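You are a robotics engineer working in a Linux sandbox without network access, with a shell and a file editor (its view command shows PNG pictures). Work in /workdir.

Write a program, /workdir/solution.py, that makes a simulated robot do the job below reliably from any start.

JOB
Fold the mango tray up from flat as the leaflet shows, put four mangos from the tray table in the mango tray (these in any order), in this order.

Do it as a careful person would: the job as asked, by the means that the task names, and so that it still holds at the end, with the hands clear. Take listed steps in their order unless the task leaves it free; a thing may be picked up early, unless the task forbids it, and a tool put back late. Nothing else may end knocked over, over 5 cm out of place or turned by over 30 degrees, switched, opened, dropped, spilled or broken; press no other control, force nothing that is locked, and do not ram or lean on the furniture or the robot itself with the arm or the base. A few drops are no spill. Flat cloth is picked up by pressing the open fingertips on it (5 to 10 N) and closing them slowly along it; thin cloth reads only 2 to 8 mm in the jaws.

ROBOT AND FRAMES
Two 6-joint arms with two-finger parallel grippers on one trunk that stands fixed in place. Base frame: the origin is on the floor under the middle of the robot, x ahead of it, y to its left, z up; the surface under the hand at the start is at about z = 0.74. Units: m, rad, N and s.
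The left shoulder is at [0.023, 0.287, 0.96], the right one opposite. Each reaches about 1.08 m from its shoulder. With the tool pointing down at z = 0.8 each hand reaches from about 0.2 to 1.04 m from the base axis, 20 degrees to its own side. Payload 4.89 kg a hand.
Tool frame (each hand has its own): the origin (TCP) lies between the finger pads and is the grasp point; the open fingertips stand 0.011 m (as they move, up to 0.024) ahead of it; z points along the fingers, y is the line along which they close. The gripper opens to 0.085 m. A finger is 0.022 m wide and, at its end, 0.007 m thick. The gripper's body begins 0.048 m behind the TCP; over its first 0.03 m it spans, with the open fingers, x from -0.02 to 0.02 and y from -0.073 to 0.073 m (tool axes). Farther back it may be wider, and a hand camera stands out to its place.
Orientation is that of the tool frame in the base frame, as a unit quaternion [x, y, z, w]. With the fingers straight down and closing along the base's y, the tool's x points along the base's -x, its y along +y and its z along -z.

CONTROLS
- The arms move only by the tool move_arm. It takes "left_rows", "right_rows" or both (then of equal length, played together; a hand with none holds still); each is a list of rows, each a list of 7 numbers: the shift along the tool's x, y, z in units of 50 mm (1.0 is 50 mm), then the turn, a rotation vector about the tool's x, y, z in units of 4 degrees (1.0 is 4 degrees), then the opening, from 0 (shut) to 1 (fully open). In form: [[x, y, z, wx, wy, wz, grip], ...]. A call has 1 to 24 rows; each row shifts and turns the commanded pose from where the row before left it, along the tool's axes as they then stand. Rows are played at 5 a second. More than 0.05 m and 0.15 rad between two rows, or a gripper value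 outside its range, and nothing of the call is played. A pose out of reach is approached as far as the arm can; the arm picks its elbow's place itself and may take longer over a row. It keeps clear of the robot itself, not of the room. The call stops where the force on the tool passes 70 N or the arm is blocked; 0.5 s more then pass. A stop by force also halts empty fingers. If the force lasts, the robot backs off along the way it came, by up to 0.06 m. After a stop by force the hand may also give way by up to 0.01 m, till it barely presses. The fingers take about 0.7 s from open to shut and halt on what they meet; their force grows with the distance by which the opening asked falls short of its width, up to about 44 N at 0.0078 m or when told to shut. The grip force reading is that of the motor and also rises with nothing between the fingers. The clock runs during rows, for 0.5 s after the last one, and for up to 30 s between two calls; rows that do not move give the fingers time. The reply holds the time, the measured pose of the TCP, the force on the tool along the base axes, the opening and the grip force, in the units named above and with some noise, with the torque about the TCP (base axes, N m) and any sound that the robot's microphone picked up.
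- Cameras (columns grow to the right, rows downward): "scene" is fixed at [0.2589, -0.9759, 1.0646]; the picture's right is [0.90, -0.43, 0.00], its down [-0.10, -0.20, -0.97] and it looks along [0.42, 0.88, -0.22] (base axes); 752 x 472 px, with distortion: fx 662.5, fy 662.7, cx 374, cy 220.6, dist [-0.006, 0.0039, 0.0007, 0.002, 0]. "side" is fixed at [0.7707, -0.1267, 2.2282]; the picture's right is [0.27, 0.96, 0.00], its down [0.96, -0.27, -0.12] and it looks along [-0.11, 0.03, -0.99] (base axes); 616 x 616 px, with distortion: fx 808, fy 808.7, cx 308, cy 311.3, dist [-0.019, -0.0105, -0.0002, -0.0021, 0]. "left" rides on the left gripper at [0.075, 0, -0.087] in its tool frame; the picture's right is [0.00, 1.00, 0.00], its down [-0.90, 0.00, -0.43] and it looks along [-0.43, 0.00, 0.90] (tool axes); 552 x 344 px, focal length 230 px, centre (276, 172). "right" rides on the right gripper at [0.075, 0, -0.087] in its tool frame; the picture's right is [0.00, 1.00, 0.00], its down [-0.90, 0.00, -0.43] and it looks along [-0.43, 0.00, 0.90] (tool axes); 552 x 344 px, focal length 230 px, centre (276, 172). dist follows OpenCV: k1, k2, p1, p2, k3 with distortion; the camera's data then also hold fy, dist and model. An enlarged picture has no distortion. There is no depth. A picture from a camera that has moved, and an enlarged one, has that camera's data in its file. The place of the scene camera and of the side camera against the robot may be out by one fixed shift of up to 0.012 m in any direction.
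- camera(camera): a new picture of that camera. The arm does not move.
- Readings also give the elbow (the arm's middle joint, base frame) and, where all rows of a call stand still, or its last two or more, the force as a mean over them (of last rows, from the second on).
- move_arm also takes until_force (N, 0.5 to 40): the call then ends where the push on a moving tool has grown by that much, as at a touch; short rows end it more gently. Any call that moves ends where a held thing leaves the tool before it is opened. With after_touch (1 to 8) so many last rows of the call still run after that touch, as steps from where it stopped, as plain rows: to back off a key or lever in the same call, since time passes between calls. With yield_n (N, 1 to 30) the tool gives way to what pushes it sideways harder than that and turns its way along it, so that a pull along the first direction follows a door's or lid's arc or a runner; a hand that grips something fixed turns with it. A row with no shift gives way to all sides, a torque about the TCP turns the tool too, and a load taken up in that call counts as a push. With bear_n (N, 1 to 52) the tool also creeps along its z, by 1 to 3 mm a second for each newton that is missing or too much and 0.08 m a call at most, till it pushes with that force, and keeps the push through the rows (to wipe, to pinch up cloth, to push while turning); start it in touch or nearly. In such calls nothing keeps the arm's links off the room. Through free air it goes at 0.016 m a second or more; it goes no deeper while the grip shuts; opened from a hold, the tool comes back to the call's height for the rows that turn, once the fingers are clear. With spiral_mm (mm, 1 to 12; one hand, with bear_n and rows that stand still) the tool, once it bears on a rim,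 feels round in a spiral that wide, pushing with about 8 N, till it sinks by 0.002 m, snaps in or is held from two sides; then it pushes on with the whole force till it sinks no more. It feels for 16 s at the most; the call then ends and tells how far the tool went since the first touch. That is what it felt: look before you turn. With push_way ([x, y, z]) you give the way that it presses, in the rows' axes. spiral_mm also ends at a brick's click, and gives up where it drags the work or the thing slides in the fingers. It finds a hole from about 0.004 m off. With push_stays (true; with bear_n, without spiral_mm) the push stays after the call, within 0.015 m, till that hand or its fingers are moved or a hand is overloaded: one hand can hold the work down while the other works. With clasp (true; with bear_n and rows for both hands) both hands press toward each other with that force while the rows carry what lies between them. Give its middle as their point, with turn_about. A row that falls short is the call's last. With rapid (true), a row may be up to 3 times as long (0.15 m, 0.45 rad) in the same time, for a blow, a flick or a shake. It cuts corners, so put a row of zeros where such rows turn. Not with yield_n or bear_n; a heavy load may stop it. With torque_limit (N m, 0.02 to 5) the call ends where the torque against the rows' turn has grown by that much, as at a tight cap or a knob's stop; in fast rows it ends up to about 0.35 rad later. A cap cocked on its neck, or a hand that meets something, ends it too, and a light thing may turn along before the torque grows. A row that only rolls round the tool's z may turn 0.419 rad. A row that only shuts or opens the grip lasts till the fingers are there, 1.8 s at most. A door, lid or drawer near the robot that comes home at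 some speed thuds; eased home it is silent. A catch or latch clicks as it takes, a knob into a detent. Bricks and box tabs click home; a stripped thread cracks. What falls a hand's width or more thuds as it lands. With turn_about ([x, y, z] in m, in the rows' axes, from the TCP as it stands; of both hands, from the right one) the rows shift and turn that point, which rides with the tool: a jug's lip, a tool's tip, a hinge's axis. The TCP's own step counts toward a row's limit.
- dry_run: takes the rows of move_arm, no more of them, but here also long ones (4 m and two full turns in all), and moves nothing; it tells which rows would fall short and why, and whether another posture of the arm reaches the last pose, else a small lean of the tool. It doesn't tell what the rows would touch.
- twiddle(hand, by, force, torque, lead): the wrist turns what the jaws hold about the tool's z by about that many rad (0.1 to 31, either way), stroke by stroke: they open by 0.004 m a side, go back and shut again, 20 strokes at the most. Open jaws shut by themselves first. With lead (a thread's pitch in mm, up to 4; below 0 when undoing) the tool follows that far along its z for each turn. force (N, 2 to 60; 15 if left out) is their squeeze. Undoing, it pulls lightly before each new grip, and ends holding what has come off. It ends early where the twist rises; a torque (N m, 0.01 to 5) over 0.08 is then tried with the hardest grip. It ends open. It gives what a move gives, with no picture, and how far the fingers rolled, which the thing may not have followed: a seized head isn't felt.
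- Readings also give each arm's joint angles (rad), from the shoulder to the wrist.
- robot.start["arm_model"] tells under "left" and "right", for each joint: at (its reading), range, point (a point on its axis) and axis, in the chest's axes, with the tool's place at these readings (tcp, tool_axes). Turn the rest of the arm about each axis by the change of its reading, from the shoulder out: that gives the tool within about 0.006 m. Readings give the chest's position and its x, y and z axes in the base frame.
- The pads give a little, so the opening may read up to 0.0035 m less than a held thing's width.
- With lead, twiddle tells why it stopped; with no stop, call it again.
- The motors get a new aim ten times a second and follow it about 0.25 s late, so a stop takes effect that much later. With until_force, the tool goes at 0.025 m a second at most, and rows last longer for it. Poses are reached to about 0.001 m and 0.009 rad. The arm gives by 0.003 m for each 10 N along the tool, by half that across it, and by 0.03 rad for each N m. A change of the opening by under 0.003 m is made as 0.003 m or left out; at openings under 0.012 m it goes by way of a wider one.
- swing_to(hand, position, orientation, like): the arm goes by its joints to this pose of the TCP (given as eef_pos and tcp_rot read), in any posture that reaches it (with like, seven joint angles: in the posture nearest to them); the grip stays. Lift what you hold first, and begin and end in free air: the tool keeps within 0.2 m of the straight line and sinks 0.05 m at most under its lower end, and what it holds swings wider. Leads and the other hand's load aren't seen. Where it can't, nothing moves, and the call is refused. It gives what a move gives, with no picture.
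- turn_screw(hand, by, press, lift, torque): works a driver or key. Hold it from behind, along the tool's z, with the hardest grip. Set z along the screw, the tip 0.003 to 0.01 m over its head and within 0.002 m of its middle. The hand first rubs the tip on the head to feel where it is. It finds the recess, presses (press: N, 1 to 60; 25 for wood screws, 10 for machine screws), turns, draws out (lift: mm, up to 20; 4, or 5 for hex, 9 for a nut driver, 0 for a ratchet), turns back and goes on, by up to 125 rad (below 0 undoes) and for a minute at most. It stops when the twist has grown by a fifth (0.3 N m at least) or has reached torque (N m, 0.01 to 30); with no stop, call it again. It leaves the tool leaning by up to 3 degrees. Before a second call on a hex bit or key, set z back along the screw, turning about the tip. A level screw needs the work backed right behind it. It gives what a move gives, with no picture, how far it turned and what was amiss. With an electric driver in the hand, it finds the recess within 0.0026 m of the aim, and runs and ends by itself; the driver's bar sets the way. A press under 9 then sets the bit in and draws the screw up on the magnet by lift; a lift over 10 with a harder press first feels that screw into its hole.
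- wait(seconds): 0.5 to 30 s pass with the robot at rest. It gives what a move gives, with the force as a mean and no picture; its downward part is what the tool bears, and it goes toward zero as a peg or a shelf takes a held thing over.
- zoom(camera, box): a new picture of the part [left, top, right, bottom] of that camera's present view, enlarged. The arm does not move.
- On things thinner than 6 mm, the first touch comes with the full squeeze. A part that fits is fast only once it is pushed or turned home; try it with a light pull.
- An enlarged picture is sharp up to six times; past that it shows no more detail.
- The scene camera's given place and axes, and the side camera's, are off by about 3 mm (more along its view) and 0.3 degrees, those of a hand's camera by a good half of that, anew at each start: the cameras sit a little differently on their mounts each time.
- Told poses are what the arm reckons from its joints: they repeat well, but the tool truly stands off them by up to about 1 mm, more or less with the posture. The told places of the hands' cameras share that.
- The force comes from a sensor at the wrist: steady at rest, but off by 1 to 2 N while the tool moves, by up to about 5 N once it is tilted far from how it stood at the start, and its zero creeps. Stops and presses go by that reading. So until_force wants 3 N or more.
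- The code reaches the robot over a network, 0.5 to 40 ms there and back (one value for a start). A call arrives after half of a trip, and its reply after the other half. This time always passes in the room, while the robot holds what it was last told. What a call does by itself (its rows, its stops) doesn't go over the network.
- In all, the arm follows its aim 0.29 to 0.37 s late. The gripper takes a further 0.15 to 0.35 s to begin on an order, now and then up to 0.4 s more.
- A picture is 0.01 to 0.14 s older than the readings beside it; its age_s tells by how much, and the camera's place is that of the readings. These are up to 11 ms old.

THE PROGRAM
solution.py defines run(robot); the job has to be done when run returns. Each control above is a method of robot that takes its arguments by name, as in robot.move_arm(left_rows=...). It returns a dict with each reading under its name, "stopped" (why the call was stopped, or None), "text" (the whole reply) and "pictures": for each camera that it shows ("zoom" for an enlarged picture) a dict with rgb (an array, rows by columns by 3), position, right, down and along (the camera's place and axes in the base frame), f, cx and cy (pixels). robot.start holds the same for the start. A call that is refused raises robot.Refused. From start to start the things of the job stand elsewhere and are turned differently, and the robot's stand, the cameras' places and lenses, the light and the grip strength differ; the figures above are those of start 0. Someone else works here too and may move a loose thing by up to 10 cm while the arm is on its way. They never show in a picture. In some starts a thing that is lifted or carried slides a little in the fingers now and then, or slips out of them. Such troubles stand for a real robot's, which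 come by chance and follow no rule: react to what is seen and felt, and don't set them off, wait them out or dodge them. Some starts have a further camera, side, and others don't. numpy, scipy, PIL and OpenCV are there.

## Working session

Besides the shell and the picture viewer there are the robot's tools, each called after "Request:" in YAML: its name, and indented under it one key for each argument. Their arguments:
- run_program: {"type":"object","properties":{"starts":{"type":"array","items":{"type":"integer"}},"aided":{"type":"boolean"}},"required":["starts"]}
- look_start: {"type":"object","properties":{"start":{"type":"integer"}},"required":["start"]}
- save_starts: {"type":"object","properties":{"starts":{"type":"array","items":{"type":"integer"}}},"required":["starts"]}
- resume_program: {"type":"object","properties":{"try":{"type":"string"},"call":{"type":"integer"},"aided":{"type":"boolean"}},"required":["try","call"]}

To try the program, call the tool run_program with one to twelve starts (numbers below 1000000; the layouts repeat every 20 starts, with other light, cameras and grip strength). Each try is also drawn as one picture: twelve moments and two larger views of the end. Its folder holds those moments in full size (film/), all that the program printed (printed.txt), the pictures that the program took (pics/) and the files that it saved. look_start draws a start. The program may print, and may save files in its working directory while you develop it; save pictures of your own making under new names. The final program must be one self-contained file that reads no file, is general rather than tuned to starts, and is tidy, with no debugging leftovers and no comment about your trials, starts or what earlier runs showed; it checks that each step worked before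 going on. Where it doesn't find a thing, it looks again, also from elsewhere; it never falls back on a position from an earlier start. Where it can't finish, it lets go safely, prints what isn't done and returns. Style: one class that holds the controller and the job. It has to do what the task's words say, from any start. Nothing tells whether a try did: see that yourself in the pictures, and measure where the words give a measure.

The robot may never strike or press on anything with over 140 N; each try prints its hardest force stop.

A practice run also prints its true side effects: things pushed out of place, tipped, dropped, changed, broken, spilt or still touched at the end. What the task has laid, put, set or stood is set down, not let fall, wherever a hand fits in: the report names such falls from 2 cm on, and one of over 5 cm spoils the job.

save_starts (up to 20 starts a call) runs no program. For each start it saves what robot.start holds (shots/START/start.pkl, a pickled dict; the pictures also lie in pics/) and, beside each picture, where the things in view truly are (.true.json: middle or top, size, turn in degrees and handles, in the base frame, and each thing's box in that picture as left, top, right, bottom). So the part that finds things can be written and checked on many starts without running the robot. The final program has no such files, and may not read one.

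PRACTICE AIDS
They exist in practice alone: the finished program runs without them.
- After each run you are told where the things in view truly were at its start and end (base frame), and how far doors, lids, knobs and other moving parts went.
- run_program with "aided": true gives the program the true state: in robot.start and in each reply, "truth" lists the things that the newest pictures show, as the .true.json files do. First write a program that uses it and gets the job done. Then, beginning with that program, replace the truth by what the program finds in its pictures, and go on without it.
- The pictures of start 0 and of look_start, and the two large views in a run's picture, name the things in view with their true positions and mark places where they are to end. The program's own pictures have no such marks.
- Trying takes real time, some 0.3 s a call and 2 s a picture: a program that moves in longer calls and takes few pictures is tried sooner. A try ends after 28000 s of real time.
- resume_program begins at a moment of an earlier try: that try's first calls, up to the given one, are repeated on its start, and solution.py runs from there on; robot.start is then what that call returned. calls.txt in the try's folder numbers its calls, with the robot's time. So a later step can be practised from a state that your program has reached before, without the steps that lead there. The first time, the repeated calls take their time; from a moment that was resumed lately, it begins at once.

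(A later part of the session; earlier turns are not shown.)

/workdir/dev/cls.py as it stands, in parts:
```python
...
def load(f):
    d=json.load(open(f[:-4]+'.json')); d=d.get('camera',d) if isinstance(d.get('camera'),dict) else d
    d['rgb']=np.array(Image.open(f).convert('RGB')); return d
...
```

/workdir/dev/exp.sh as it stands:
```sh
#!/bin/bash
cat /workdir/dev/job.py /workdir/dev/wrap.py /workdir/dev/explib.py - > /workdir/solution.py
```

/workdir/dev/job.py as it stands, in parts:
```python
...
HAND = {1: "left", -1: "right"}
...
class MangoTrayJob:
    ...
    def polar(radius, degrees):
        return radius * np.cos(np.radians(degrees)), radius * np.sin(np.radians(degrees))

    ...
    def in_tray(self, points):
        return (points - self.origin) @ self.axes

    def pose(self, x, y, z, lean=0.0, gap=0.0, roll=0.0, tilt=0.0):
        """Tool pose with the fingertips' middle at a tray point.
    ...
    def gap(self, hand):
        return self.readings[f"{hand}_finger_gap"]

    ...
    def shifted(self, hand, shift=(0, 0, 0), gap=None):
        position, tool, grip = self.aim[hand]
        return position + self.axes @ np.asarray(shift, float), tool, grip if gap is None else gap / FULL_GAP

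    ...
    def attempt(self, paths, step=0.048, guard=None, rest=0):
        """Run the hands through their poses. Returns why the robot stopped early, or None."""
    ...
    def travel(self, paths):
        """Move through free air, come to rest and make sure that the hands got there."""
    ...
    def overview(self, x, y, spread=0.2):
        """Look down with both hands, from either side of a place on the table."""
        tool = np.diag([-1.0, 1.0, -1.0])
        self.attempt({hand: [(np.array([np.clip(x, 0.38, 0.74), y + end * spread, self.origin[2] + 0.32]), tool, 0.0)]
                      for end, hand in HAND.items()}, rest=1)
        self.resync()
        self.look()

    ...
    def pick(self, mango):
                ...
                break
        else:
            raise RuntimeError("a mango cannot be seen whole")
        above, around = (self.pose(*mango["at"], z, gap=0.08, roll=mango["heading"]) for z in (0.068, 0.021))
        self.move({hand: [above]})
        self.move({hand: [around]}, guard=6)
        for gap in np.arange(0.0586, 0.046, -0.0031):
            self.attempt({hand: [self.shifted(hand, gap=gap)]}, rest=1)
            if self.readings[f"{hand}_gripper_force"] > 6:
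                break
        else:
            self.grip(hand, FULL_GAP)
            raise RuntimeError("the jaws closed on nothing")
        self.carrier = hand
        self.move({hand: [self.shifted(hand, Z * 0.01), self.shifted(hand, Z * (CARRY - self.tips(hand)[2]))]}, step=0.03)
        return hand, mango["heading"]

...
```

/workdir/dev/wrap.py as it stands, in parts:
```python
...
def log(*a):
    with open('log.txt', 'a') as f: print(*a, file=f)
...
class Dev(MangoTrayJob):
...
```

```bash
cd /workdir && python3 -c "
import json
d=json.load(open('shots/0/pics/000_side.true.json'))
for x in d if isinstance(d,list) else d.get('things',d):
    if 'mango'==x['name'] or x['name']=='mango tray': print(x)
"; cat runs/036_start2/printed.txt; tail -5 runs/036_start2/calls.txt
```

```text
{'name': 'mango tray', 'centre': [0.588, -0.069, 0.741], 'size': [0.296, 0.153, 0.003], 'yaw': -82.0, 'tilt': 0, 'foot_top_z': [0.74, 0.743], 'box': [220, 232, 401, 373]}
{'name': 'mango', 'centre': [0.523, -0.443, 0.765], 'size': [0.114, 0.059, 0.054], 'yaw': -27.0, 'tilt': 7, 'foot_top_z': [0.732, 0.798], 'box': [81, 312, 93, 355]}
{'name': 'mango', 'centre': [0.756, -0.453, 0.765], 'size': [0.114, 0.059, 0.054], 'yaw': -27.0, 'tilt': 7, 'foot_top_z': [0.732, 0.798], 'box': [107, 415, 147, 483]}
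{'name': 'mango', 'centre': [0.686, 0.275, 0.765], 'size': [0.114, 0.059, 0.054], 'yaw': 43.0, 'tilt': 7, 'foot_top_z': [0.732, 0.798], 'box': [476, 280, 538, 325]}
{'name': 'mango', 'centre': [0.528, 0.361, 0.765], 'size': [0.114, 0.059, 0.054], 'yaw': -14.0, 'tilt': 7, 'foot_top_z': [0.732, 0.798], 'box': [510, 176, 544, 239]}
The tray is folded and holds four mangos.
t=480 real 974
292 477.1 s move_arm
293 478.2 s move_arm
294 480.2 s move_arm
295 480.2 s camera
296 480.2 s camera
```

```bash
cd /workdir
cat > dev/e2.py <<'EOF'
def run(robot):
    j = Dev(robot); j.origin = np.array([0.6, 0, 0.74]); j.yaw = 0
    j.overview(0.55, 0.0, 0.3)
    ms = {}
    for cam in ('left', 'right', 'scene'):
        j.robot.camera(camera=cam)
        for x in j.robot.truth:
            if x['name'] == 'mango': ms[tuple(np.round(np.array(x['centre'][:2]), 2))] = x
    ms = list(ms.values())
    rng = np.random.default_rng(1)
    sides = {h: sorted([m for m in ms if np.sign(m['centre'][1]) == e], key=lambda m: m['centre'][0]) for e, h in HAND.items()}
    strat = {'A': (58.6, 55.5, 52.4), 'B': (52.4,), 'C': (55.5, 52.4), 'D': (62, 52.4)}
    def truth_of(h, near):
        j.robot.camera(camera=h)
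        c = [x for x in j.robot.truth if x['name'] == 'mango']
        return min(c, key=lambda x: np.linalg.norm(np.subtract(x['centre'][:2], near[:2])))
    for k in range(2):
        cur = {h: sides[h][k] for h in sides if len(sides[h]) > k}
        dent = {h: 0.0 for h in cur}
        def P(h, z, gap, dy=0, dr=0):
            m = cur[h]; yaw = (m['yaw'] + 90) % 180 - 90
            at = j.in_tray(np.array(m['centre']))[:2] + np.array(j.polar(dy, yaw + 90))
            return j.pose(*at, z, gap=gap, roll=yaw + dr)
        j.travel({h: [P(h, 0.12, 0.08)] for h in cur})
        for t in range(24):
            if t % 4 == 0:
                for h in cur: cur[h] = truth_of(h, cur[h]['centre'])
            name = 'ABCD'[t % 4] if k else 'ABAB'[t % 4]
            off = {h: (rng.uniform(-0.005, 0.005), rng.uniform(-6, 6)) for h in cur}
            j.attempt({h: [P(h, 0.021, 0.08, *off[h])] for h in cur}, rest=1)
            seq = {h: [] for h in cur}
            for g in strat[name]:
                st = j.attempt({h: [j.shifted(h, gap=g / 1000 - dent[h])] for h in cur}, rest=1)
                for h in cur: seq[h].append(f"{j.gap(h)*1000:.1f}/{j.readings[h+'_gripper_force']:.0f}" + ('*' if st and h in st else ''))
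            for h in cur:
                flag = ''
                if j.readings[h + '_gripper_force'] < 5.5:
                    cur[h] = truth_of(h, cur[h]['centre']); dent[h] += 0.003; flag = 'DENT ' + str({a: b for a, b in cur[h].items() if a not in ('box', 'name', 'centre')})
                log('T', k, t, name, h[0], f'{off[h][0]*1000:.0f} {off[h][1]:.0f}', *seq[h], flag)
            j.attempt({h: [j.shifted(h, gap=0.08)] for h in cur})
        j.attempt({h: [j.shifted(h, Z * 0.12)] for h in cur})
EOF
dev/exp.sh < dev/e2.py
```

```text
(no output)
```

Request:
run_program:
  starts: [0,2]
  aided: true

```text
start 0: the program ran to its end; ended at 293 s after 231 calls; force stops 0; side effects: tray mango broken; picture: runs/037_start0/film.png
truly, at the start (base frame, m): mango tray middle [0.588, -0.069, 0.741], turned -82.0 degrees; mango middle [0.523, -0.443, 0.765], turned -27.0 degrees; mango tray inside top [0.592, -0.069, 0.743], turned -82.0 degrees; mango middle [0.756, -0.453, 0.765], turned -27.0 degrees; mango middle [0.686, 0.275, 0.765], turned 43.0 degrees; mango middle [0.528, 0.361, 0.765], turned -14.0 degrees; mango tray left outer wall middle [0.563, 0.112, 0.741], turned to 0.0 degrees (shut 90.0, open 0.0); mango tray left wall top middle [0.557, 0.149, 0.741], turned to 0.0 degrees (shut 90.0, open 0.0); mango tray left back ear middle [0.672, 0.124, 0.741], turned to 0.0 degrees (shut 90.0, open 0.0); mango tray left inner wall middle [0.552, 0.186, 0.741], turned to 0.0 degrees (shut 90.0, open 0.0); mango tray right inner wall middle [0.625, -0.325, 0.741], turned to 0.0 degrees (shut 90.0, open 0.0); mango tray right wall top middle [0.619, -0.288, 0.741], turned to 0.0 degrees (shut 90.0, open 0.0); mango tray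 right outer wall middle [0.614, -0.251, 0.741], turned to 0.0 degrees (shut 90.0, open 0.0); mango tray left front ear middle [0.454, 0.093, 0.741], turned to 0.0 degrees (shut 90.0, open 0.0); mango tray right back ear middle [0.722, -0.232, 0.741], turned to 0.0 degrees (shut 90.0, open 0.0); mango tray right front ear middle [0.505, -0.263, 0.741], turned to 0.0 degrees (shut 90.0, open 0.0)
truly, at the end (base frame, m): mango tray middle [0.588, -0.069, 0.741], turned -82.0 degrees; mango middle [0.519, -0.446, 0.765], turned -30.0 degrees; mango tray inside top [0.592, -0.069, 0.743], turned -82.0 degrees; mango middle [0.753, -0.461, 0.765], turned -30.0 degrees; mango middle [0.684, 0.268, 0.765], turned 51.0 degrees; mango middle [0.524, 0.354, 0.765], turned -5.0 degrees; mango tray left back ear middle [0.672, 0.124, 0.741], turned to 0.0 degrees (shut 90.0, open 0.0); mango tray left inner wall middle [0.552, 0.186, 0.741], turned to 0.0 degrees (shut 90.0, open 0.0); mango tray left wall top middle [0.557, 0.149, 0.741], turned to 0.0 degrees (shut 90.0, open 0.0); mango tray right inner wall middle [0.625, -0.325, 0.741], turned to 0.0 degrees (shut 90.0, open 0.0); mango tray left outer wall middle [0.563, 0.112, 0.741], turned to 0.0 degrees (shut 90.0, open 0.0); mango tray right wall top middle [0.619, -0.288, 0.741], turned to 0.0 degrees (shut 90.0, open 0.0); mango tray right back ear middle [0.722, -0.232, 0.741], turned to 0.0 degrees (shut 90.0, open 0.0); mango tray right outer wall middle [0.614, -0.251, 0.741], turned to 0.0 degrees (shut 90.0, open 0.0); leaflet middle [0.901, 0.042, 0.873], turned -81.0 degrees; mango tray left front ear middle [0.454, 0.093, 0.741], turned to 0.0 degrees (shut 90.0, open 0.0)
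truly, parts that move: mango tray left outer wall turns from 90 (shut) to 0 (open) degrees: 0 at the start, 0 to 0 on the way, 0 at the end; mango tray left wall top turns from 90 (shut) to 0 (open) degrees: 0 at the start, 0 to 0 on the way, 0 at the end; mango tray left back ear turns from 90 (shut) to 0 (open) degrees: 0 at the start, 0 to 0 on the way, 0 at the end; mango tray left inner wall turns from 90 (shut) to 0 (open) degrees: 0 at the start, 0 to 0 on the way, 0 at the end; mango tray right inner wall turns from 90 (shut) to 0 (open) degrees: 0 at the start, 0 to 0 on the way, 0 at the end; mango tray right wall top turns from 90 (shut) to 0 (open) degrees: 0 at the start, 0 to 0 on the way, 0 at the end; mango tray right outer wall turns from 90 (shut) to 0 (open) degrees: 0 at the start, 0 to 0 on the way, 0 at the end; mango tray left front ear turns from 90 (shut) to 0 (open) degrees: 0 at the start, 0 to 0 on the way, 0 at the end

start 2: the program ran to its end; ended at 297 s after 232 calls; force stops 0; side effects: tray mango broken; tray mango broken; picture: runs/037_start2/film.png
truly, at the start (base frame, m): mango tray middle [0.759, 0.056, 0.741], turned -83.0 degrees; mango middle [0.628, -0.215, 0.765], turned 2.0 degrees; mango tray inside top [0.763, 0.057, 0.743], turned -83.0 degrees; mango middle [0.654, 0.41, 0.765], turned -12.0 degrees; mango middle [0.91, -0.231, 0.765], turned -33.0 degrees; mango middle [0.836, 0.372, 0.765], turned 12.0 degrees; mango tray left front ear middle [0.627, 0.221, 0.741], turned to 0.0 degrees (shut 90.0, open 0.0); mango tray left inner wall middle [0.725, 0.312, 0.741], turned to 0.0 degrees (shut 90.0, open 0.0); mango tray left wall top middle [0.73, 0.275, 0.741], turned to 0.0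 degrees (shut 90.0, open 0.0); mango tray right front ear middle [0.673, -0.136, 0.741], turned to 0.0 degrees (shut 90.0, open 0.0); mango tray left outer wall middle [0.735, 0.238, 0.741], turned to 0.0 degrees (shut 90.0, open 0.0); mango tray right wall top middle [0.787, -0.163, 0.741], turned to 0.0 degrees (shut 90.0, open 0.0); mango tray right inner wall middle [0.792, -0.2, 0.741], turned to 0.0 degrees (shut 90.0, open 0.0); mango tray right outer wall middle [0.782, -0.125, 0.741], turned to 0.0 degrees (shut 90.0, open 0.0); mango tray left back ear middle [0.844, 0.249, 0.741], turned to 0.0 degrees (shut 90.0, open 0.0); mango tray front wall middle [0.648, 0.042, 0.741], turned to 0.0 degrees (shut 90.0, open 0.0)
truly, at the end (base frame, m): mango tray middle [0.758, 0.056, 0.741], turned -83.0 degrees; mango middle [0.626, -0.219, 0.765], turned 3.0 degrees; mango tray inside top [0.762, 0.057, 0.743], turned -83.0 degrees; mango middle [0.651, 0.408, 0.765], turned -4.0 degrees; mango middle [0.903, -0.241, 0.765], turned -39.0 degrees; mango middle [0.832, 0.368, 0.765], turned 21.0 degrees; mango tray right inner wall middle [0.791, -0.2, 0.742], turned to -0.0 degrees (shut 90.0, open 0.0); mango tray left back ear middle [0.844, 0.249, 0.742], turned to 0.0 degrees (shut 90.0, open 0.0); mango tray left inner wall middle [0.726, 0.312, 0.742], turned to -0.0 degrees (shut 90.0, open 0.0); mango tray right back ear middle [0.89, -0.108, 0.742], turned to 0.0 degrees (shut 90.0, open 0.0); mango tray right wall top middle [0.786, -0.163, 0.742], turned to -0.0 degrees (shut 90.0, open 0.0); mango tray left wall top middle [0.73, 0.275, 0.742], turned to -0.0 degrees (shut 90.0, open 0.0); mango tray right outer wall middle [0.781, -0.125, 0.742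], turned to 0.0 degrees (shut 90.0, open 0.0); mango tray left outer wall middle [0.735, 0.238, 0.742], turned to 0.0 degrees (shut 90.0, open 0.0); mango tray right front ear middle [0.672, -0.136, 0.741], turned to -0.0 degrees (shut 90.0, open 0.0); mango tray left front ear middle [0.627, 0.221, 0.742], turned to 0.0 degrees (shut 90.0, open 0.0)
truly, parts that move: mango tray left front ear turns from 90 (shut) to 0 (open) degrees: 0 at the start, 0 to 0 on the way, 0 at the end; mango tray left inner wall turns from 90 (shut) to 0 (open) degrees: 0 at the start, 0 to 0 on the way, -0 at the end; mango tray left wall top turns from 90 (shut) to 0 (open) degrees: 0 at the start, 0 to 0 on the way, -0 at the end; mango tray right front ear turns from 90 (shut) to 0 (open) degrees: 0 at the start, 0 to 0 on the way, -0 at the end; mango tray left outer wall turns from 90 (shut) to 0 (open) degrees: 0 at the start, 0 to 0 on the way, 0 at the end; mango tray right wall top turns from 90 (shut) to 0 (open) degrees: 0 at the start, 0 to 0 on the way, -0 at the end; mango tray right inner wall turns from 90 (shut) to 0 (open) degrees: 0 at the start, 0 to 0 on the way, -0 at the end; mango tray right outer wall turns from 90 (shut) to 0 (open) degrees: 0 at the start, 0 to 0 on the way, 0 at the end
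```

```bash
cd /workdir && for s in 0 2; do for h in l r; do echo == $s $h; grep "^T" runs/037_start$s/log.txt | awk -v h=$h '$5==h{ $1=""; $5=""; printf "%s |", $0} END{print ""}' | cut -c1-2100; done; done
```

```text
== 0 l
 0 0 A  0 5 59.1/2 56.8/6 55.1/13 | 0 1 B  -2 -1 54.8/8 | 0 2 A  0 -6 59.1/0 55.4/0* 53.1/3 DENT {'size': [0.114, 0.059, 0.054], 'yaw': -17.0, 'tilt': 7, 'foot_top_z': [0.732, 0.798]} | 0 3 B  -2 3 51.5/8 | 0 4 A  -4 -1 56.1/0 52.5/5* 51.2/8 | 0 5 B  3 -3 51.5/7 | 0 6 A  5 3 55.4/0 53.1/3 51.5/8 | 0 7 B  -3 6 51.2/8 | 0 8 A  1 3 56.1/0 52.1/5 51.2/9 | 0 9 B  -5 0 51.5/7 | 0 10 A  1 4 55.4/0 53.1/3* 51.2/9 | 0 11 B  3 0 51.2/10 | 0 12 A  -4 4 55.4/0 53.1/2 51.2/8 | 0 13 B  -3 4 51.2/5* DENT {'size': [0.114, 0.059, 0.054], 'yaw': -3.0, 'tilt': 7, 'foot_top_z': [0.732, 0.799]} | 0 14 A  4 4 53.1/2 51.2/8 49.5/15 | 0 15 B  -2 -6 50.5/15 | 0 16 A  3 -3 52.8/1 50.8/6 49.5/12 | 0 17 B  3 6 50.8/19 | 0 18 A  4 -1 53.1/0 50.8/5 49.2/14 | 0 19 B  2 5 50.2/13 | 0 20 A  2 -3 52.8/1 50.8/6 49.2/14 | 0 21 B  3 -5 49.2/12 | 0 22 A  -1 -2 53.1/0 50.8/6 49.2/14 | 0 23 B  -1 -6 50.2/13 | 1 0 A  -4 2 58.4/0 56.4/3 54.5/9 | 1 1 B  2 -1 54.5/9 | 1 2 C  3 -2 56.1/3 54.5/9 | 1 3 D  5 -3 62.0/0 54.8/7 | 1 4 A  -2 3 58.7/0 56.4/3 54.5/11 | 1 5 B  -1 -1 55.1/8 | 1 6 C  1 4 56.4/3 54.5/9 | 1 7 D  -1 -2 62.0/0 54.8/11 | 1 8 A  -2 -2 58.4/0 56.4/3 54.8/9 | 1 9 B  5 3 54.8/9 | 1 10 C  1 5 55.4/0* 53.5/3 DENT {'size': [0.114, 0.059, 0.054], 'yaw': 48.0, 'tilt': 6, 'foot_top_z': [0.732, 0.799]} | 1 11 D  -4 -0 59.1/0 51.5/9 | 1 12 A  0 3 56.1/0 53.5/4 52.1/10 | 1 13 B  0 -4 52.5/9 | 1 14 C  -2 4 53.5/3 51.5/11 | 1 15 D  -3 -1 59.1/0 51.5/8 | 1 16 A  -1 6 56.4/0 53.5/5 52.1/12 | 1 17 B  0 -2 52.1/9 | 1 18 C  -3 6 53.5/4 52.1/9 | 1 19 D  1 -1 59.1/0 51.5/8 | 1 20 A  -5 -0 56.4/0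 53.1/3 51.5/10 | 1 21 B  2 -1 51.5/9 | 1 22 C  -5 -2 52.8/4 51.5/11 | 1 23 D  3 1 58.7/0 52.1/6 |
== 0 r
 0 0 A  -4 5 58.7/0 56.8/3 54.5/10 | 0 1 B  3 -1 54.8/7 | 0 2 A  3 0 58.4/0 56.4/3 54.5/9 | 0 3 B  -2 -1 54.5/9 | 0 4 A  -3 -3 59.1/0 56.1/0* 53.1/4 DENT {'size': [0.114, 0.059, 0.054], 'yaw': -30.0, 'tilt': 7, 'foot_top_z': [0.732, 0.798]} | 0 5 B  -0 6 52.5/12 | 0 6 A  0 -3 56.1/0 53.5/5 52.1/13 | 0 7 B  0 -5 52.8/12 | 0 8 A  1 5 56.4/0 54.1/5 52.5/13 | 0 9 B  -0 -5 52.8/12 | 0 10 A  1 -3 56.1/0 60.7/2* 52.1/9 | 0 11 B  0 3 52.5/11 | 0 12 A  2 3 56.1/0 53.5/3 51.5/12 | 0 13 B  -3 -5 52.5/12 | 0 14 A  4 -0 55.4/0 53.1/5 52.1/11 | 0 15 B  1 3 52.1/10 | 0 16 A  -3 2 55.4/0 53.5/3 51.5/10 | 0 17 B  -3 -0 51.5/9 | 0 18 A  1 -6 56.4/0 53.5/4 52.1/10 | 0 19 B  3 5 52.8/13 | 0 20 A  3 -3 56.4/0 53.1/4 51.5/10 | 0 21 B  3 -4 51.5/9 | 0 22 A  2 -4 55.4/0 53.5/3 52.1/9 | 0 23 B  -2 -1 52.1/9 | 1 0 A  -1 3 58.4/0 56.4/3 54.8/9 | 1 1 B  4 2 54.8/9 | 1 2 C  0 -4 56.8/6 54.8/12 | 1 3 D  -2 -5 62.4/0 54.8/10 | 1 4 A  2 -4 58.4/0 56.1/2 54.1/8 | 1 5 B  2 -1 54.8/6 | 1 6 C  2 -2 56.1/2 54.1/8 | 1 7 D  -4 -4 61.7/0 54.5/6 | 1 8 A  -2 1 59.1/0 56.1/2 54.1/8 | 1 9 B  3 3 54.5/6 | 1 10 C  2 0 56.1/3 54.1/8 | 1 11 D  -3 -4 61.7/0 54.8/8 | 1 12 A  -2 3 58.4/0 56.1/2 54.1/8 | 1 13 B  5 -1 54.5/5 DENT {'size': [0.114, 0.059, 0.054], 'yaw': -33.0, 'tilt': 7, 'foot_top_z': [0.732, 0.798]} | 1 14 C  -4 3 54.5/7 52.5/13 | 1 15 D  -3 4 58.7/0 52.5/12 | 1 16 A  1 2 56.1/0 53.5/6 52.1/12 | 1 17 B  -1 5 52.1/10 | 1 18 C  3 -2 54.1/4 52.5/13 | 1 19 D  -1 0 58.7/0 52.5/10 | 1 20 A  5 -3 56.1/0 54.1/4 52.1/11 | 1 21 B  -3 5 52.1/10 | 1 22 C  5 -3 53.5/3 51.5/11 | 1 23 D  3 2 59.1/0 52.1/10 |
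== 2 l
 0 0 A  0 5 59.2/0 56.8/4* 55.6/9 | 0 1 B  -2 -1 54.7/7 | 0 2 A  0 -6 58.8/0 57.3/4 55.2/11 | 0 3 B  -2 3 55.2/9 | 0 4 A  -4 -1 58.8/0 56.4/3 54.7/8 | 0 5 B  3 -3 54.7/8 | 0 6 A  5 3 58.4/0 56.4/3 54.7/8 | 0 7 B  -3 6 54.7/7 | 0 8 A  1 3 58.4/0 56.4/3 54.5/8 | 0 9 B  -5 0 54.7/8 | 0 10 A  1 4 59.2/0 56.4/3 54.7/8 | 0 11 B  3 0 54.7/9 | 0 12 A  -4 4 58.4/0 56.4/3 54.5/8 | 0 13 B  -3 4 54.7/8 | 0 14 A  4 4 59.2/0 56.4/3 54.7/8 | 0 15 B  -2 -6 56.0/13 | 0 16 A  3 -3 58.8/0 56.4/3 54.7/8 | 0 17 B  3 6 56.0/11 | 0 18 A  4 -1 59.2/0 56.0/0* 62.4/0* DENT {'size': [0.114, 0.059, 0.054], 'yaw': -1.0, 'tilt': 7, 'foot_top_z': [0.732, 0.798]} | 0 19 B  2 5 51.7/6 | 0 20 A  2 -3 55.6/0 52.8/1 51.2/5 DENT {'size': [0.114, 0.059, 0.054], 'yaw': 0.0, 'tilt': 7, 'foot_top_z': [0.732, 0.798]} | 0 21 B  3 -5 50.0/11 | 0 22 A  -1 -2 52.8/2 51.2/4 49.6/12 | 0 23 B  -1 -6 49.6/12 | 1 0 A  -4 2 59.2/0 56.4/3 54.5/9 | 1 1 B  2 -1 54.7/8 | 1 2 C  3 -2 56.4/3 54.5/9 | 1 3 D  5 -3 62.0/0 54.5/8 | 1 4 A  -2 3 59.2/0 55.6/0* 53.6/4 DENT {'size': [0.114, 0.059, 0.054], 'yaw': 14.0, 'tilt': 7, 'foot_top_z': [0.732, 0.798]} | 1 5 B  -1 -1 51.9/8 | 1 6 C  1 4 54.0/4 51.9/12 | 1 7 D  -1 -2 59.6/0 51.9/8 | 1 8 A  -2 -2 55.6/0 53.6/3 51.9/9 | 1 9 B  5 3 51.9/9 | 1 10 C  1 5 53.6/3 51.9/9 | 1 11 D  -4 -0 58.8/0 52.4/8 | 1 12 A  0 3 56.0/1 54.5/4 52.4/11 | 1 13 B  0 -4 52.8/10 | 1 14 C  -2 4 52.8/0* 51.2/4 DENT {'size': [0.114, 0.059, 0.054], 'yaw': 18.0, 'tilt': 7, 'foot_top_z': [0.732, 0.798]} | 1 15 D  -3 -1 56.0/0 50.0/11 | 1 16 A  -1 6 51.9/3 52.4/0* 48.4/7 | 1 17 B  0 -2 48.9/6 | 1 18 C  -3 6 50.0/1 48.0/7 | 1 19 D  1 -1 55.6/0 48.4/5 DENT {'size': [0.114, 0.059, 0.054], 'yaw': 18.0, 'tilt': 7, 'foot_top_z': [0.732, 0.799]} | 1 20 A  -5 -0 50.4/1 48.4/6 46.8/14 | 1 21 B  2 -1 47.2/12 | 1 22 C  -5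 -2 48.4/6 46.8/14 | 1 23 D  3 1 53.6/0 47.2/13 |
== 2 r
 0 0 A  -4 5 59.2/0 55.6/0* 53.6/3 DENT {'size': [0.114, 0.059, 0.054], 'yaw': 6.0, 'tilt': 7, 'foot_top_z': [0.732, 0.798]} | 0 1 B  3 -1 51.9/9 | 0 2 A  3 0 55.6/0 53.6/3 51.9/8 | 0 3 B  -2 -1 51.9/8 | 0 4 A  -3 -3 55.6/0 53.6/2 51.9/8 | 0 5 B  -0 6 52.8/11 | 0 6 A  0 -3 56.0/2 54.0/4 52.4/12 | 0 7 B  0 -5 53.2/10 | 0 8 A  1 5 55.6/1 54.0/4 52.4/11 | 0 9 B  -0 -5 52.8/10 | 0 10 A  1 -3 55.6/0 53.6/3 51.9/9 | 0 11 B  0 3 52.8/10 | 0 12 A  2 3 56.4/0 53.6/4 51.9/9 | 0 13 B  -3 -5 52.8/10 | 0 14 A  4 -0 56.0/0 52.8/5 52.4/9 | 0 15 B  1 3 52.4/8 | 0 16 A  -3 2 56.0/0 53.6/4 51.9/9 | 0 17 B  -3 -0 51.9/8 | 0 18 A  1 -6 56.0/1 54.0/3 51.9/10 | 0 19 B  3 5 53.2/12 | 0 20 A  3 -3 55.6/0 53.6/3 51.9/9 | 0 21 B  3 -4 52.4/9 | 0 22 A  2 -4 56.0/0 53.6/3 51.9/8 | 0 23 B  -2 -1 51.9/8 | 1 0 A  -1 3 58.8/0 56.8/3 54.7/7 | 1 1 B  4 2 54.7/8 | 1 2 C  0 -4 57.3/5 55.2/11 | 1 3 D  -2 -5 62.9/0 55.2/9 | 1 4 A  2 -4 58.8/0 56.8/2 54.7/8 | 1 5 B  2 -1 54.7/8 | 1 6 C  2 -2 56.4/3 54.5/8 | 1 7 D  -4 -4 62.0/0 54.7/8 | 1 8 A  -2 1 58.4/0 56.4/3 54.7/9 | 1 9 B  3 3 54.7/8 | 1 10 C  2 0 56.4/4 54.7/9 | 1 11 D  -3 -4 62.4/0 55.2/10 | 1 12 A  -2 3 58.8/0 56.4/3 54.7/8 | 1 13 B  5 -1 54.7/8 | 1 14 C  -4 3 56.4/4 54.5/8 | 1 15 D  -3 4 62.0/0 54.7/8 | 1 16 A  1 2 58.4/0 56.4/4 54.7/9 | 1 17 B  -1 5 55.2/9 | 1 18 C  3 -2 56.4/3 54.7/8 | 1 19 D  -1 0 62.4/0 54.7/8 | 1 20 A  5 -3 59.2/0 56.4/3 54.5/8 | 1 21 B  -3 5 54.7/9 | 1 22 C  5 -3 56.4/3 54.5/8 | 1 23 D  3 2 62.0/0 55.2/6 |
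```

```bash
cd /workdir && for s in 17 13 11; do echo "=== $s"; awk '/^pack_one/{f=1} f' runs/036_start$s/log.txt | grep -n -B2 -A3 "left the tool" | cut -c1-150 | grep -v look | head -24; done; awk '/^pack_one/{f=1} f' runs/036_start11/log.txt | grep -oE "g5[0-9]\.[0-9]/[0-9]+" | tail -60 | tr '\n' ' '
```

```text
=== 17
62-  #228 t356 move_ n2 L[-157  338   15] F[0 0 0] g59.3/0 r[   0 -336  296] F[0 0 0] g0.0/26 
63-  #229 t357 move_ n2 L[-157  338   14] F[1 0 0] g52.3/22 r[   0 -336  296] F[0 0 0] g0.0/26 
64:  #230 t358 move_ n5 L[-158  338   63] F[0 0 0] g55.7/0 r[   0 -336  296] F[0 0 0] g0.0/26 STOP stopped in row 3 (left hand): the held thing left t
65:!! pick: stopped in row 3 (left hand): the held thing left the tool; the commanded pose is now the measured one
66-    lbe=90 lfe=90 liw=93 low=90 lwt=86 m[ -3 -94  29]@2 m[ -32 -408   25]@52 m[-164  336   25]@9 m[-2 94 29]@-3 rbe=90 rfe=90 riw=88 row=90 rwt=91 
67-put_back #231 t358
68-withdraw #231 t358
--
397-  #465 t651 move_ n2 l[-120  313  296] F[0 0 0] g0.0/28 R[ -13 -298   15] F[0 1 0] g58.8/0 
398-  #466 t653 move_ n2 l[-120  313  296] F[0 0 0] g0.0/28 R[ -13 -299   15] F[0 1 0] g55.9/0 
399:  #467 t655 move_ n2 l[-120  313  296] F[0 0 0] g0.0/28 R[ -13 -298   15] F[-1  0  2] g54.5/2 STOP stopped in row 2 (right hand): the held thing l
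400-  #468 t656 move_ n2 l[-120  313  296] F[0 0 0] g0.0/28 R[ -13 -298   14] F[0 1 1] g51.1/6 
401-  #469 t658 move_ n5 l[-120  313  296] F[0 0 0] g0.0/28 R[ -13 -298  124] F[ 0  1 -2] g51.1/6 
402-carry #469 t658 right (0.0, np.float64(-0.034953017777897125))
=== 13
168-  #289 t433 move_ n1 L[-27 282  21] F[-1  0  0] g79.9/0 r[  98 -321  296] F[ 0  0 -1] g0.0/26 
169-  #290 t435 move_ n2 L[-27 282  15] F[ 0 -1  0] g58.7/0 r[  98 -321  296] F[0 0 0] g0.0/26 
170:  #291 t437 move_ n2 L[-27 282  16] F[-1  0  0] g57.8/1 r[  98 -321  296] F[ 0  1 -1] g0.0/26 STOP stopped in row 2 (left hand): the held thing le
171-  #292 t438 move_ n2 L[-27 282  15] F[0 0 0] g53.1/4 r[  98 -321  296] F[0 0 0] g0.0/26 
172-  #293 t440 move_ n2 L[-27 282  14] F[-1  0  0] g52.1/9 r[  98 -321  296] F[ 0  1 -1] g0.0/27 
173-  #294 t441 move_ n5 L[-27 282 124] F[-1 -1 -2] g52.1/9 r[  98 -321  296] F[0 1 0] g0.0/26 
--
210-  #319 t472 move_ n2 L[-17 281  15] F[-1  0 -1] g59.1/0 r[  96 -321  297] F[0 0 0] g0.0/26 
211-  #320 t473 move_ n2 L[-17 281  15] F[-1 -1 -1] g56.1/0 r[  96 -321  297] F[0 0 0] g0.0/26 
212:  #321 t474 move_ n2 L[-17 281  16] F[ 0  0 -1] g62.4/0 r[  96 -321  297] F[0 0 0] g0.0/26 STOP stopped in row 2 (left hand): the held thing left 
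213:  #322 t476 move_ n2 L[-18 281  14] F[-1 -1 -1] g50.5/1 r[  96 -321  297] F[0 0 1] g0.0/26 STOP stopped in row 2 (left hand): the held thing left 
214:  #323 t478 move_ n2 L[-18 281  14] F[-1 -1 -1] g49.5/0 r[  96 -321  297] F[0 0 0] g0.0/26 STOP stopped in row 2 (left hand): the held thing left 
215-  #324 t480 move_ n3 L[-18 281  24] F[-1 -1 -1] g85.1/0 r[  96 -321  297] F[0 0 0] g0.0/27 
216-!! pick: the jaws closed on nothing
217-    bw=89 fw=89 lbe=90 lfe=90 liw=90 low=90 lwt=89 m[  -7 -113   29]@-1 m[ -4 -33  28]@1 m[ 0 94 29]@1 m[-26 281  25]@2 rbe=90 rwt=90 tray[-2 -2  
=== 11
490-  #532 t746 move_ n2 L[-19 280  15] F[0 1 0] g58.4/0 r[  24 -335  297] F[0 0 0] g0.0/33 
491-  #533 t748 move_ n2 L[-19 280  15] F[0 1 0] g55.7/1 r[  24 -335  297] F[0 0 0] g0.0/32 
492:  #534 t750 move_ n2 L[-19 280  14] F[0 1 0] g53.1/0 r[  24 -335  296] F[-1  0  0] g0.0/33 STOP stopped in row 2 (left hand): the held thing left 
493-  #535 t752 move_ n2 L[-19 280  13] F[0 1 1] g49.9/3 r[  24 -335  297] F[0 0 0] g0.0/32 
494-  #536 t753 move_ n2 L[-19 280  13] F[0 1 3] g48.1/10 r[  24 -335  297] F[-1  0  0] g0.0/33 
495-  #537 t755 move_ n5 L[-19 280 125] F[ 0  1 -2] g48.1/9 r[  24 -334  296] F[0 1 0] g0.0/32 
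g54.1/8 g58.9/0 g55.7/5 g54.5/10 g54.5/9 g54.5/9 g54.5/9 g54.5/9 g54.5/9 g54.5/10 g54.5/9 g54.5/9 g54.5/9 g54.1/9 g59.1/0 g55.7/5 g54.1/10 g54.1/9 g54.1/10 g54.1/9 g54.1/10 g54.1/10 g54.1/9 g54.1/9 g54.1/9 g54.1/9 g53.6/8 g58.9/0 g55.9/4 g54.5/12 g54.5/8 g54.5/7 g54.5/7 g54.5/8 g54.5/7 g54.5/7 g54.5/7 g54.5/8 g54.5/7 g54.1/6 g58.4/0 g55.9/2 g54.5/5 g51.5/13 g51.5/14 g51.5/14 g51.5/14 g51.5/14 g51.5/13 g51.5/13 g51.5/14 g51.5/13 g51.5/13 g51.5/13 g58.4/0 g55.7/1 g53.1/0 g57.5/0 g57.5/0 g57.5/0 
```

```bash
cd /workdir && grep -B7 -A3 "70 N\|passed 70\|!! square\|!! fold" runs/036_start0/log.txt | cut -c1-200 | head -30; echo; grep -B9 -A2 "!! " runs/036_start17/log.txt | cut -c1-200 | head -16
```

```text
  #78 t141 move_ n24 L[ 40 180  33] F[ 0 -1  0] g0.0/35 r[  1 -44   3] F[-6 -1 26] g0.0/34 
  #79 t142 move_ n2 L[ 40 180  95] F[ 0  0 -1] g0.0/36 r[  1 -44   3] F[-6 -1 25] g0.0/34 
square_walls #79 t142 left 1
  #80 t144 move_ n4 L[112  90  55] F[0 1 0] g0.0/35 r[  0 -45   3] F[-6  0 26] g0.0/33 
  #81 t146 move_ n9 L[112  91  54] F[0 0 0] g0.0/35 r[  0 -45   3] F[-5 -1 26] g0.0/34 
  #82 t147 move_ n1 L[117  90  95] F[ 0 -1 -1] g0.0/36 r[  0 -45   3] F[-5 -1 26] g0.0/34 
  #83 t149 move_ n6 L[-110   89   55] F[ 0 -1  0] g0.0/36 r[  1 -45   3] F[-5 -1 25] g0.0/34 
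  #84 t151 move_ n9 L[-87  90  54] F[0 0 0] g0.0/35 r[  2 -45   3] F[ 0 -1  3] g0.0/35 STOP stopped in row 6 (right hand): the force on the tool passed its limit at 70 N (the reading
!! square_walls: stopped in row 6 (right hand): the force on the tool passed its limit at 70 N (the readings are from after the stop); the commanded pose is now the measured one
    bw=85 fw=90 lbe=85 lfe=82 low=0 lwt=-0 m[ -1 434  25]@-22 m[ 114 -403   25]@-35 m[-116 -362   25]@-35 m[143 327  25]@35 rbe=86 rfe=86 row=0 rwt=0 tray[ 2 -2  1] yaw-0.8 tilt0
put_back #85 t151
withdraw #85 t151

  #135 t223 move_ n4 L[ 1 44  4] F[-4  0 17] g0.0/25 R[   1 -309    0] F[0 0 2] g0.0/28 
  #136 t224 move_ n2 L[ 1 44  4] F[-8  4 28] g0.0/25 r[   1 -309    0] F[0 0 1] g0.0/28 
  #137 t225 move_ n1 L[ 1 44  4] F[-10   5  33] g0.0/25 r[   0 -309    0] F[0 0 1] g0.0/28 
  #138 t226 move_ n1 L[ 1 44  4] F[-10   5  36] g0.0/24 r[   0 -309    0] F[0 0 1] g0.0/28 
lift_edge #138 t226 right [-0. -1. -0.] 0.2905 0.069 15 64
  #139 t228 move_ n4 l[ 1 44  4] F[-10   5  35] g0.0/25 R[   0 -304    0] F[ -1 -16   2] g0.0/25 
  #140 t233 move_ n18 l[ 1 47  4] F[-9  5 35] g0.0/25 R[   0 -273   84] F[0 0 0] g0.0/28 
  #141 t236 move_ n13 l[ 1 47  4] F[-9  5 36] g0.0/25 R[   1 -303    7] F[0 0 0] g0.0/28 
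  #142 t237 move_ n14 l[ 2 47  5] F[0 1 2] g0.0/26 R[   1 -295   13] F[0 0 0] g0.0/28 STOP stopped in row 4 (left hand): the force on the tool passed its limit at 70 N (the readings
!! fold_end: stopped in row 4 (left hand): the force on the tool passed its limit at 70 N (the readings are from after the stop); the commanded pose is now the measured one
    bw=88 fw=88 liw=21 low=0 lwt=1 m[ -31 -388   25]@51 m[ 154 -342   25]@-3 m[-146  360   25]@9 m[136 308  25]@40 rbe=90 rfe=90 riw=88 row=90 rwt=92 tray[0 3 1] yaw0.2 tilt0
put_back #143 t237
--
  #223 t348 move_ n4 l[-78 190 296] F[0 0 0] g0.0/28 R[   0 -336  296] F[0 0 0] g0.0/26 
pick #223 t348 {'at': array([-0.2,  0.3]), 'heading': np.float64(10.585211990416294), 'seen': np.float64(0.9989012184408986), 'span': array([0.3, 0.4]), 'range': np.float64(0.414019874541584)}
  #224 t350 move_ n6 L[-162  339  151] F[ 0 -1  0] g85.2/0 r[   0 -335  296] F[0 0 0] g0.0/26 
```

```bash
cd /workdir && python3 - <<'EOF'
s=open('dev/e2.py').read()
a=s.index("        for t in range(24):")
s=s[:a]+'''        for t in range(30):
            if t % 5 == 0:
                for h in cur: cur[h] = truth_of(h, cur[h]['centre'])
            off = {h: (rng.uniform(-0.005, 0.005), rng.uniform(-6, 6)) for h in cur}
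            j.attempt({h: [P(h, 0.021, 0.08, *off[h])] for h in cur}, rest=1)
            seq = {h: [] for h in cur}
            def note(st):
                for h in cur: seq[h].append(f"{j.gap(h)*1000:.1f}/{j.readings[h+'_gripper_force']:.0f}" + ('*' if st and h in st else ''))
            note(j.attempt({h: [j.shifted(h, gap=(0.0524, 0.0505)[k])] for h in cur}, rest=2))
            note(j.attempt({h: [j.shifted(h, Z * 0.05), j.shifted(h, Z * 0.0)] for h in cur}, step=0.03))
            log('T', k, t, *[h[0] + ' '.join(seq[h]) for h in cur])
            j.attempt({h: [j.shifted(h, gap=0.064)] for h in cur}, rest=2)
            j.attempt({h: [j.shifted(h, gap=0.08)] for h in cur})
        j.attempt({h: [j.shifted(h, Z * 0.12)] for h in cur})
'''
open('dev/e3.py','w').write(s)
EOF
dev/exp.sh < dev/e3.py
```

```text
(no output)
```

Request:
run_program:
  starts: [11,17]
  aided: true

```text
start 11: the program ran to its end; ended at 478 s after 334 calls; force stops 0; side effects: tray mango broken; tray mango broken; mango was let fall 3 cm into its place; picture: runs/038_start11/film.png
truly, at the start (base frame, m): mango tray middle [0.55, -0.036, 0.741], turned -104.0 degrees; mango middle [0.773, 0.346, 0.765], turned 32.0 degrees; mango tray inside top [0.554, -0.037, 0.743], turned -104.0 degrees; mango middle [0.712, -0.309, 0.765], turned -21.0 degrees; mango middle [0.523, 0.292, 0.765], turned -5.0 degrees; mango middle [0.525, -0.403, 0.765], turned -24.0 degrees; mango tray right outer wall middle [0.507, -0.214, 0.741], turned to 0.0 degrees (shut 90.0, open 0.0); mango tray right wall top middle [0.498, -0.251, 0.741], turned to 0.0 degrees (shut 90.0, open 0.0); mango tray right back ear middle [0.614, -0.237, 0.741], turned to 0.0 degrees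 (shut 90.0, open 0.0); mango tray right inner wall middle [0.489, -0.287, 0.741], turned to 0.0 degrees (shut 90.0, open 0.0); mango tray left front ear middle [0.486, 0.165, 0.741], turned to 0.0 degrees (shut 90.0, open 0.0); mango tray left outer wall middle [0.593, 0.142, 0.741], turned to 0.0 degrees (shut 90.0, open 0.0); mango tray left wall top middle [0.602, 0.178, 0.741], turned to 0.0 degrees (shut 90.0, open 0.0); mango tray left inner wall middle [0.611, 0.215, 0.741], turned to 0.0 degrees (shut 90.0, open 0.0); mango tray right front ear middle [0.401, -0.185, 0.741], turned to 0.0 degrees (shut 90.0, open 0.0); mango tray back wall middle [0.658, -0.062, 0.741], turned to 0.0 degrees (shut 90.0, open 0.0)
truly, at the end (base frame, m): mango tray middle [0.55, -0.036, 0.741], turned -104.0 degrees; mango middle [0.587, 0.277, 0.765], turned 6.0 degrees; mango tray inside top [0.554, -0.037, 0.743], turned -104.0 degrees; mango middle [0.59, -0.443, 0.765], turned -19.0 degrees; mango middle [0.744, -0.312, 0.766], turned -37.0 degrees; mango middle [0.816, 0.525, 0.764], turned 5.0 degrees; mango tray right back ear middle [0.614, -0.237, 0.741], turned to -0.0 degrees (shut 90.0, open 0.0); mango tray right wall top middle [0.498, -0.251, 0.741], turned to -0.0 degrees (shut 90.0, open 0.0); mango tray right inner wall middle [0.489, -0.287, 0.741], turned to -0.0 degrees (shut 90.0, open 0.0); mango tray right outer wall middle [0.507, -0.214, 0.741], turned to 0.0 degrees (shut 90.0, open 0.0); mango tray back wall middle [0.658, -0.063, 0.741], turned to -0.0 degrees (shut 90.0, open 0.0); mango tray right front ear middle [0.401, -0.185, 0.742], turned to 0.0 degrees (shut 90.0, open 0.0); mango tray left inner wall middle [0.611, 0.215, 0.742],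 turned to -0.0 degrees (shut 90.0, open 0.0)
truly, parts that move: mango tray right outer wall turns from 90 (shut) to 0 (open) degrees: 0 at the start, 0 to 0 on the way, 0 at the end; mango tray right wall top turns from 90 (shut) to 0 (open) degrees: 0 at the start, 0 to 0 on the way, -0 at the end; mango tray right back ear turns from 90 (shut) to 0 (open) degrees: 0 at the start, 0 to 0 on the way, -0 at the end; mango tray right inner wall turns from 90 (shut) to 0 (open) degrees: 0 at the start, 0 to 0 on the way, -0 at the end; mango tray left front ear turns from 90 (shut) to 0 (open) degrees: 0 at the start, 0 to 0 on the way, 0 at the end; mango tray left outer wall turns from 90 (shut) to 0 (open) degrees: 0 at the start, 0 to 0 on the way, 0 at the end; mango tray left wall top turns from 90 (shut) to 0 (open) degrees: 0 at the start, 0 to 0 on the way, -0 at the end; mango tray left inner wall turns from 90 (shut) to 0 (open) degrees: 0 at the start, 0 to 0 on the way, -0 at the end

start 17: the program ran to its end; ended at 473 s after 334 calls; force stops 0; side effects: none; picture: runs/038_start17/film.png
truly, at the start (base frame, m): mango tray middle [0.738, -0.074, 0.741], turned 81.0 degrees; mango middle [0.646, -0.464, 0.765], turned 42.0 degrees; mango tray inside top [0.734, -0.074, 0.743], turned 81.0 degrees; mango middle [0.652, 0.293, 0.765], turned 0.0 degrees; mango middle [0.922, 0.196, 0.765], turned 31.0 degrees; mango middle [0.836, -0.448, 0.765], turned -12.0 degrees; mango tray left inner wall middle [0.698, -0.329, 0.741], turned to 0.0 degrees (shut 90.0, open 0.0); mango tray left wall top middle [0.704, -0.293, 0.741], turned to 0.0 degrees (shut 90.0, open 0.0); mango tray left outer wall middle [0.71, -0.255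, 0.741], turned to 0.0 degrees (shut 90.0, open 0.0); mango tray right back ear middle [0.657, 0.12, 0.741], turned to 0.0 degrees (shut 90.0, open 0.0); mango tray left back ear middle [0.602, -0.235, 0.741], turned to 0.0 degrees (shut 90.0, open 0.0); mango tray left front ear middle [0.819, -0.269, 0.741], turned to 0.0 degrees (shut 90.0, open 0.0); mango tray right wall top middle [0.772, 0.144, 0.741], turned to 0.0 degrees (shut 90.0, open 0.0); mango tray right inner wall middle [0.778, 0.181, 0.741], turned to 0.0 degrees (shut 90.0, open 0.0); mango tray right outer wall middle [0.766, 0.107, 0.741], turned to 0.0 degrees (shut 90.0, open 0.0); mango tray back wall middle [0.628, -0.057, 0.741], turned to 0.0 degrees (shut 90.0, open 0.0)
truly, at the end (base frame, m): mango tray middle [0.738, -0.074, 0.741], turned 81.0 degrees; mango middle [0.657, 0.276, 0.765], turned 12.0 degrees; mango tray inside top [0.734, -0.074, 0.743], turned 81.0 degrees; mango middle [0.643, -0.467, 0.765], turned 42.0 degrees; mango middle [0.926, 0.177, 0.765], turned 41.0 degrees; mango middle [0.834, -0.446, 0.765], turned -6.0 degrees; mango tray right front ear middle [0.874, 0.087, 0.741], turned to 0.0 degrees (shut 90.0, open 0.0); mango tray right inner wall middle [0.778, 0.181, 0.741], turned to 0.0 degrees (shut 90.0, open 0.0); mango tray right wall top middle [0.772, 0.144, 0.741], turned to 0.0 degrees (shut 90.0, open 0.0); mango tray right outer wall middle [0.766, 0.107, 0.741], turned to 0.0 degrees (shut 90.0, open 0.0); mango tray left front ear middle [0.819, -0.269, 0.741], turned to 0.0 degrees (shut 90.0, open 0.0); mango tray left inner wall middle [0.698, -0.329, 0.741], turned to 0.0 degrees (shut 90.0, open 0.0); mango tray left wall top middle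 [0.704, -0.293, 0.741], turned to 0.0 degrees (shut 90.0, open 0.0); mango tray left outer wall middle [0.71, -0.255, 0.741], turned to 0.0 degrees (shut 90.0, open 0.0); leaflet middle [1.051, -0.228, 0.873], turned -98.0 degrees; mango tray right back ear middle [0.657, 0.12, 0.741], turned to 0.0 degrees (shut 90.0, open 0.0)
truly, parts that move: mango tray left inner wall turns from 90 (shut) to 0 (open) degrees: 0 at the start, 0 to 0 on the way, 0 at the end; mango tray left wall top turns from 90 (shut) to 0 (open) degrees: 0 at the start, 0 to 0 on the way, 0 at the end; mango tray left outer wall turns from 90 (shut) to 0 (open) degrees: 0 at the start, 0 to 0 on the way, 0 at the end; mango tray right back ear turns from 90 (shut) to 0 (open) degrees: 0 at the start, 0 to 0 on the way, 0 at the end; mango tray left back ear turns from 90 (shut) to 0 (open) degrees: 0 at the start, 0 to 0 on the way, 0 at the end; mango tray left front ear turns from 90 (shut) to 0 (open) degrees: 0 at the start, 0 to 0 on the way, 0 at the end; mango tray right wall top turns from 90 (shut) to 0 (open) degrees: 0 at the start, 0 to 0 on the way, 0 at the end; mango tray right inner wall turns from 90 (shut) to 0 (open) degrees: 0 at the start, 0 to 0 on the way, 0 at the end
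```

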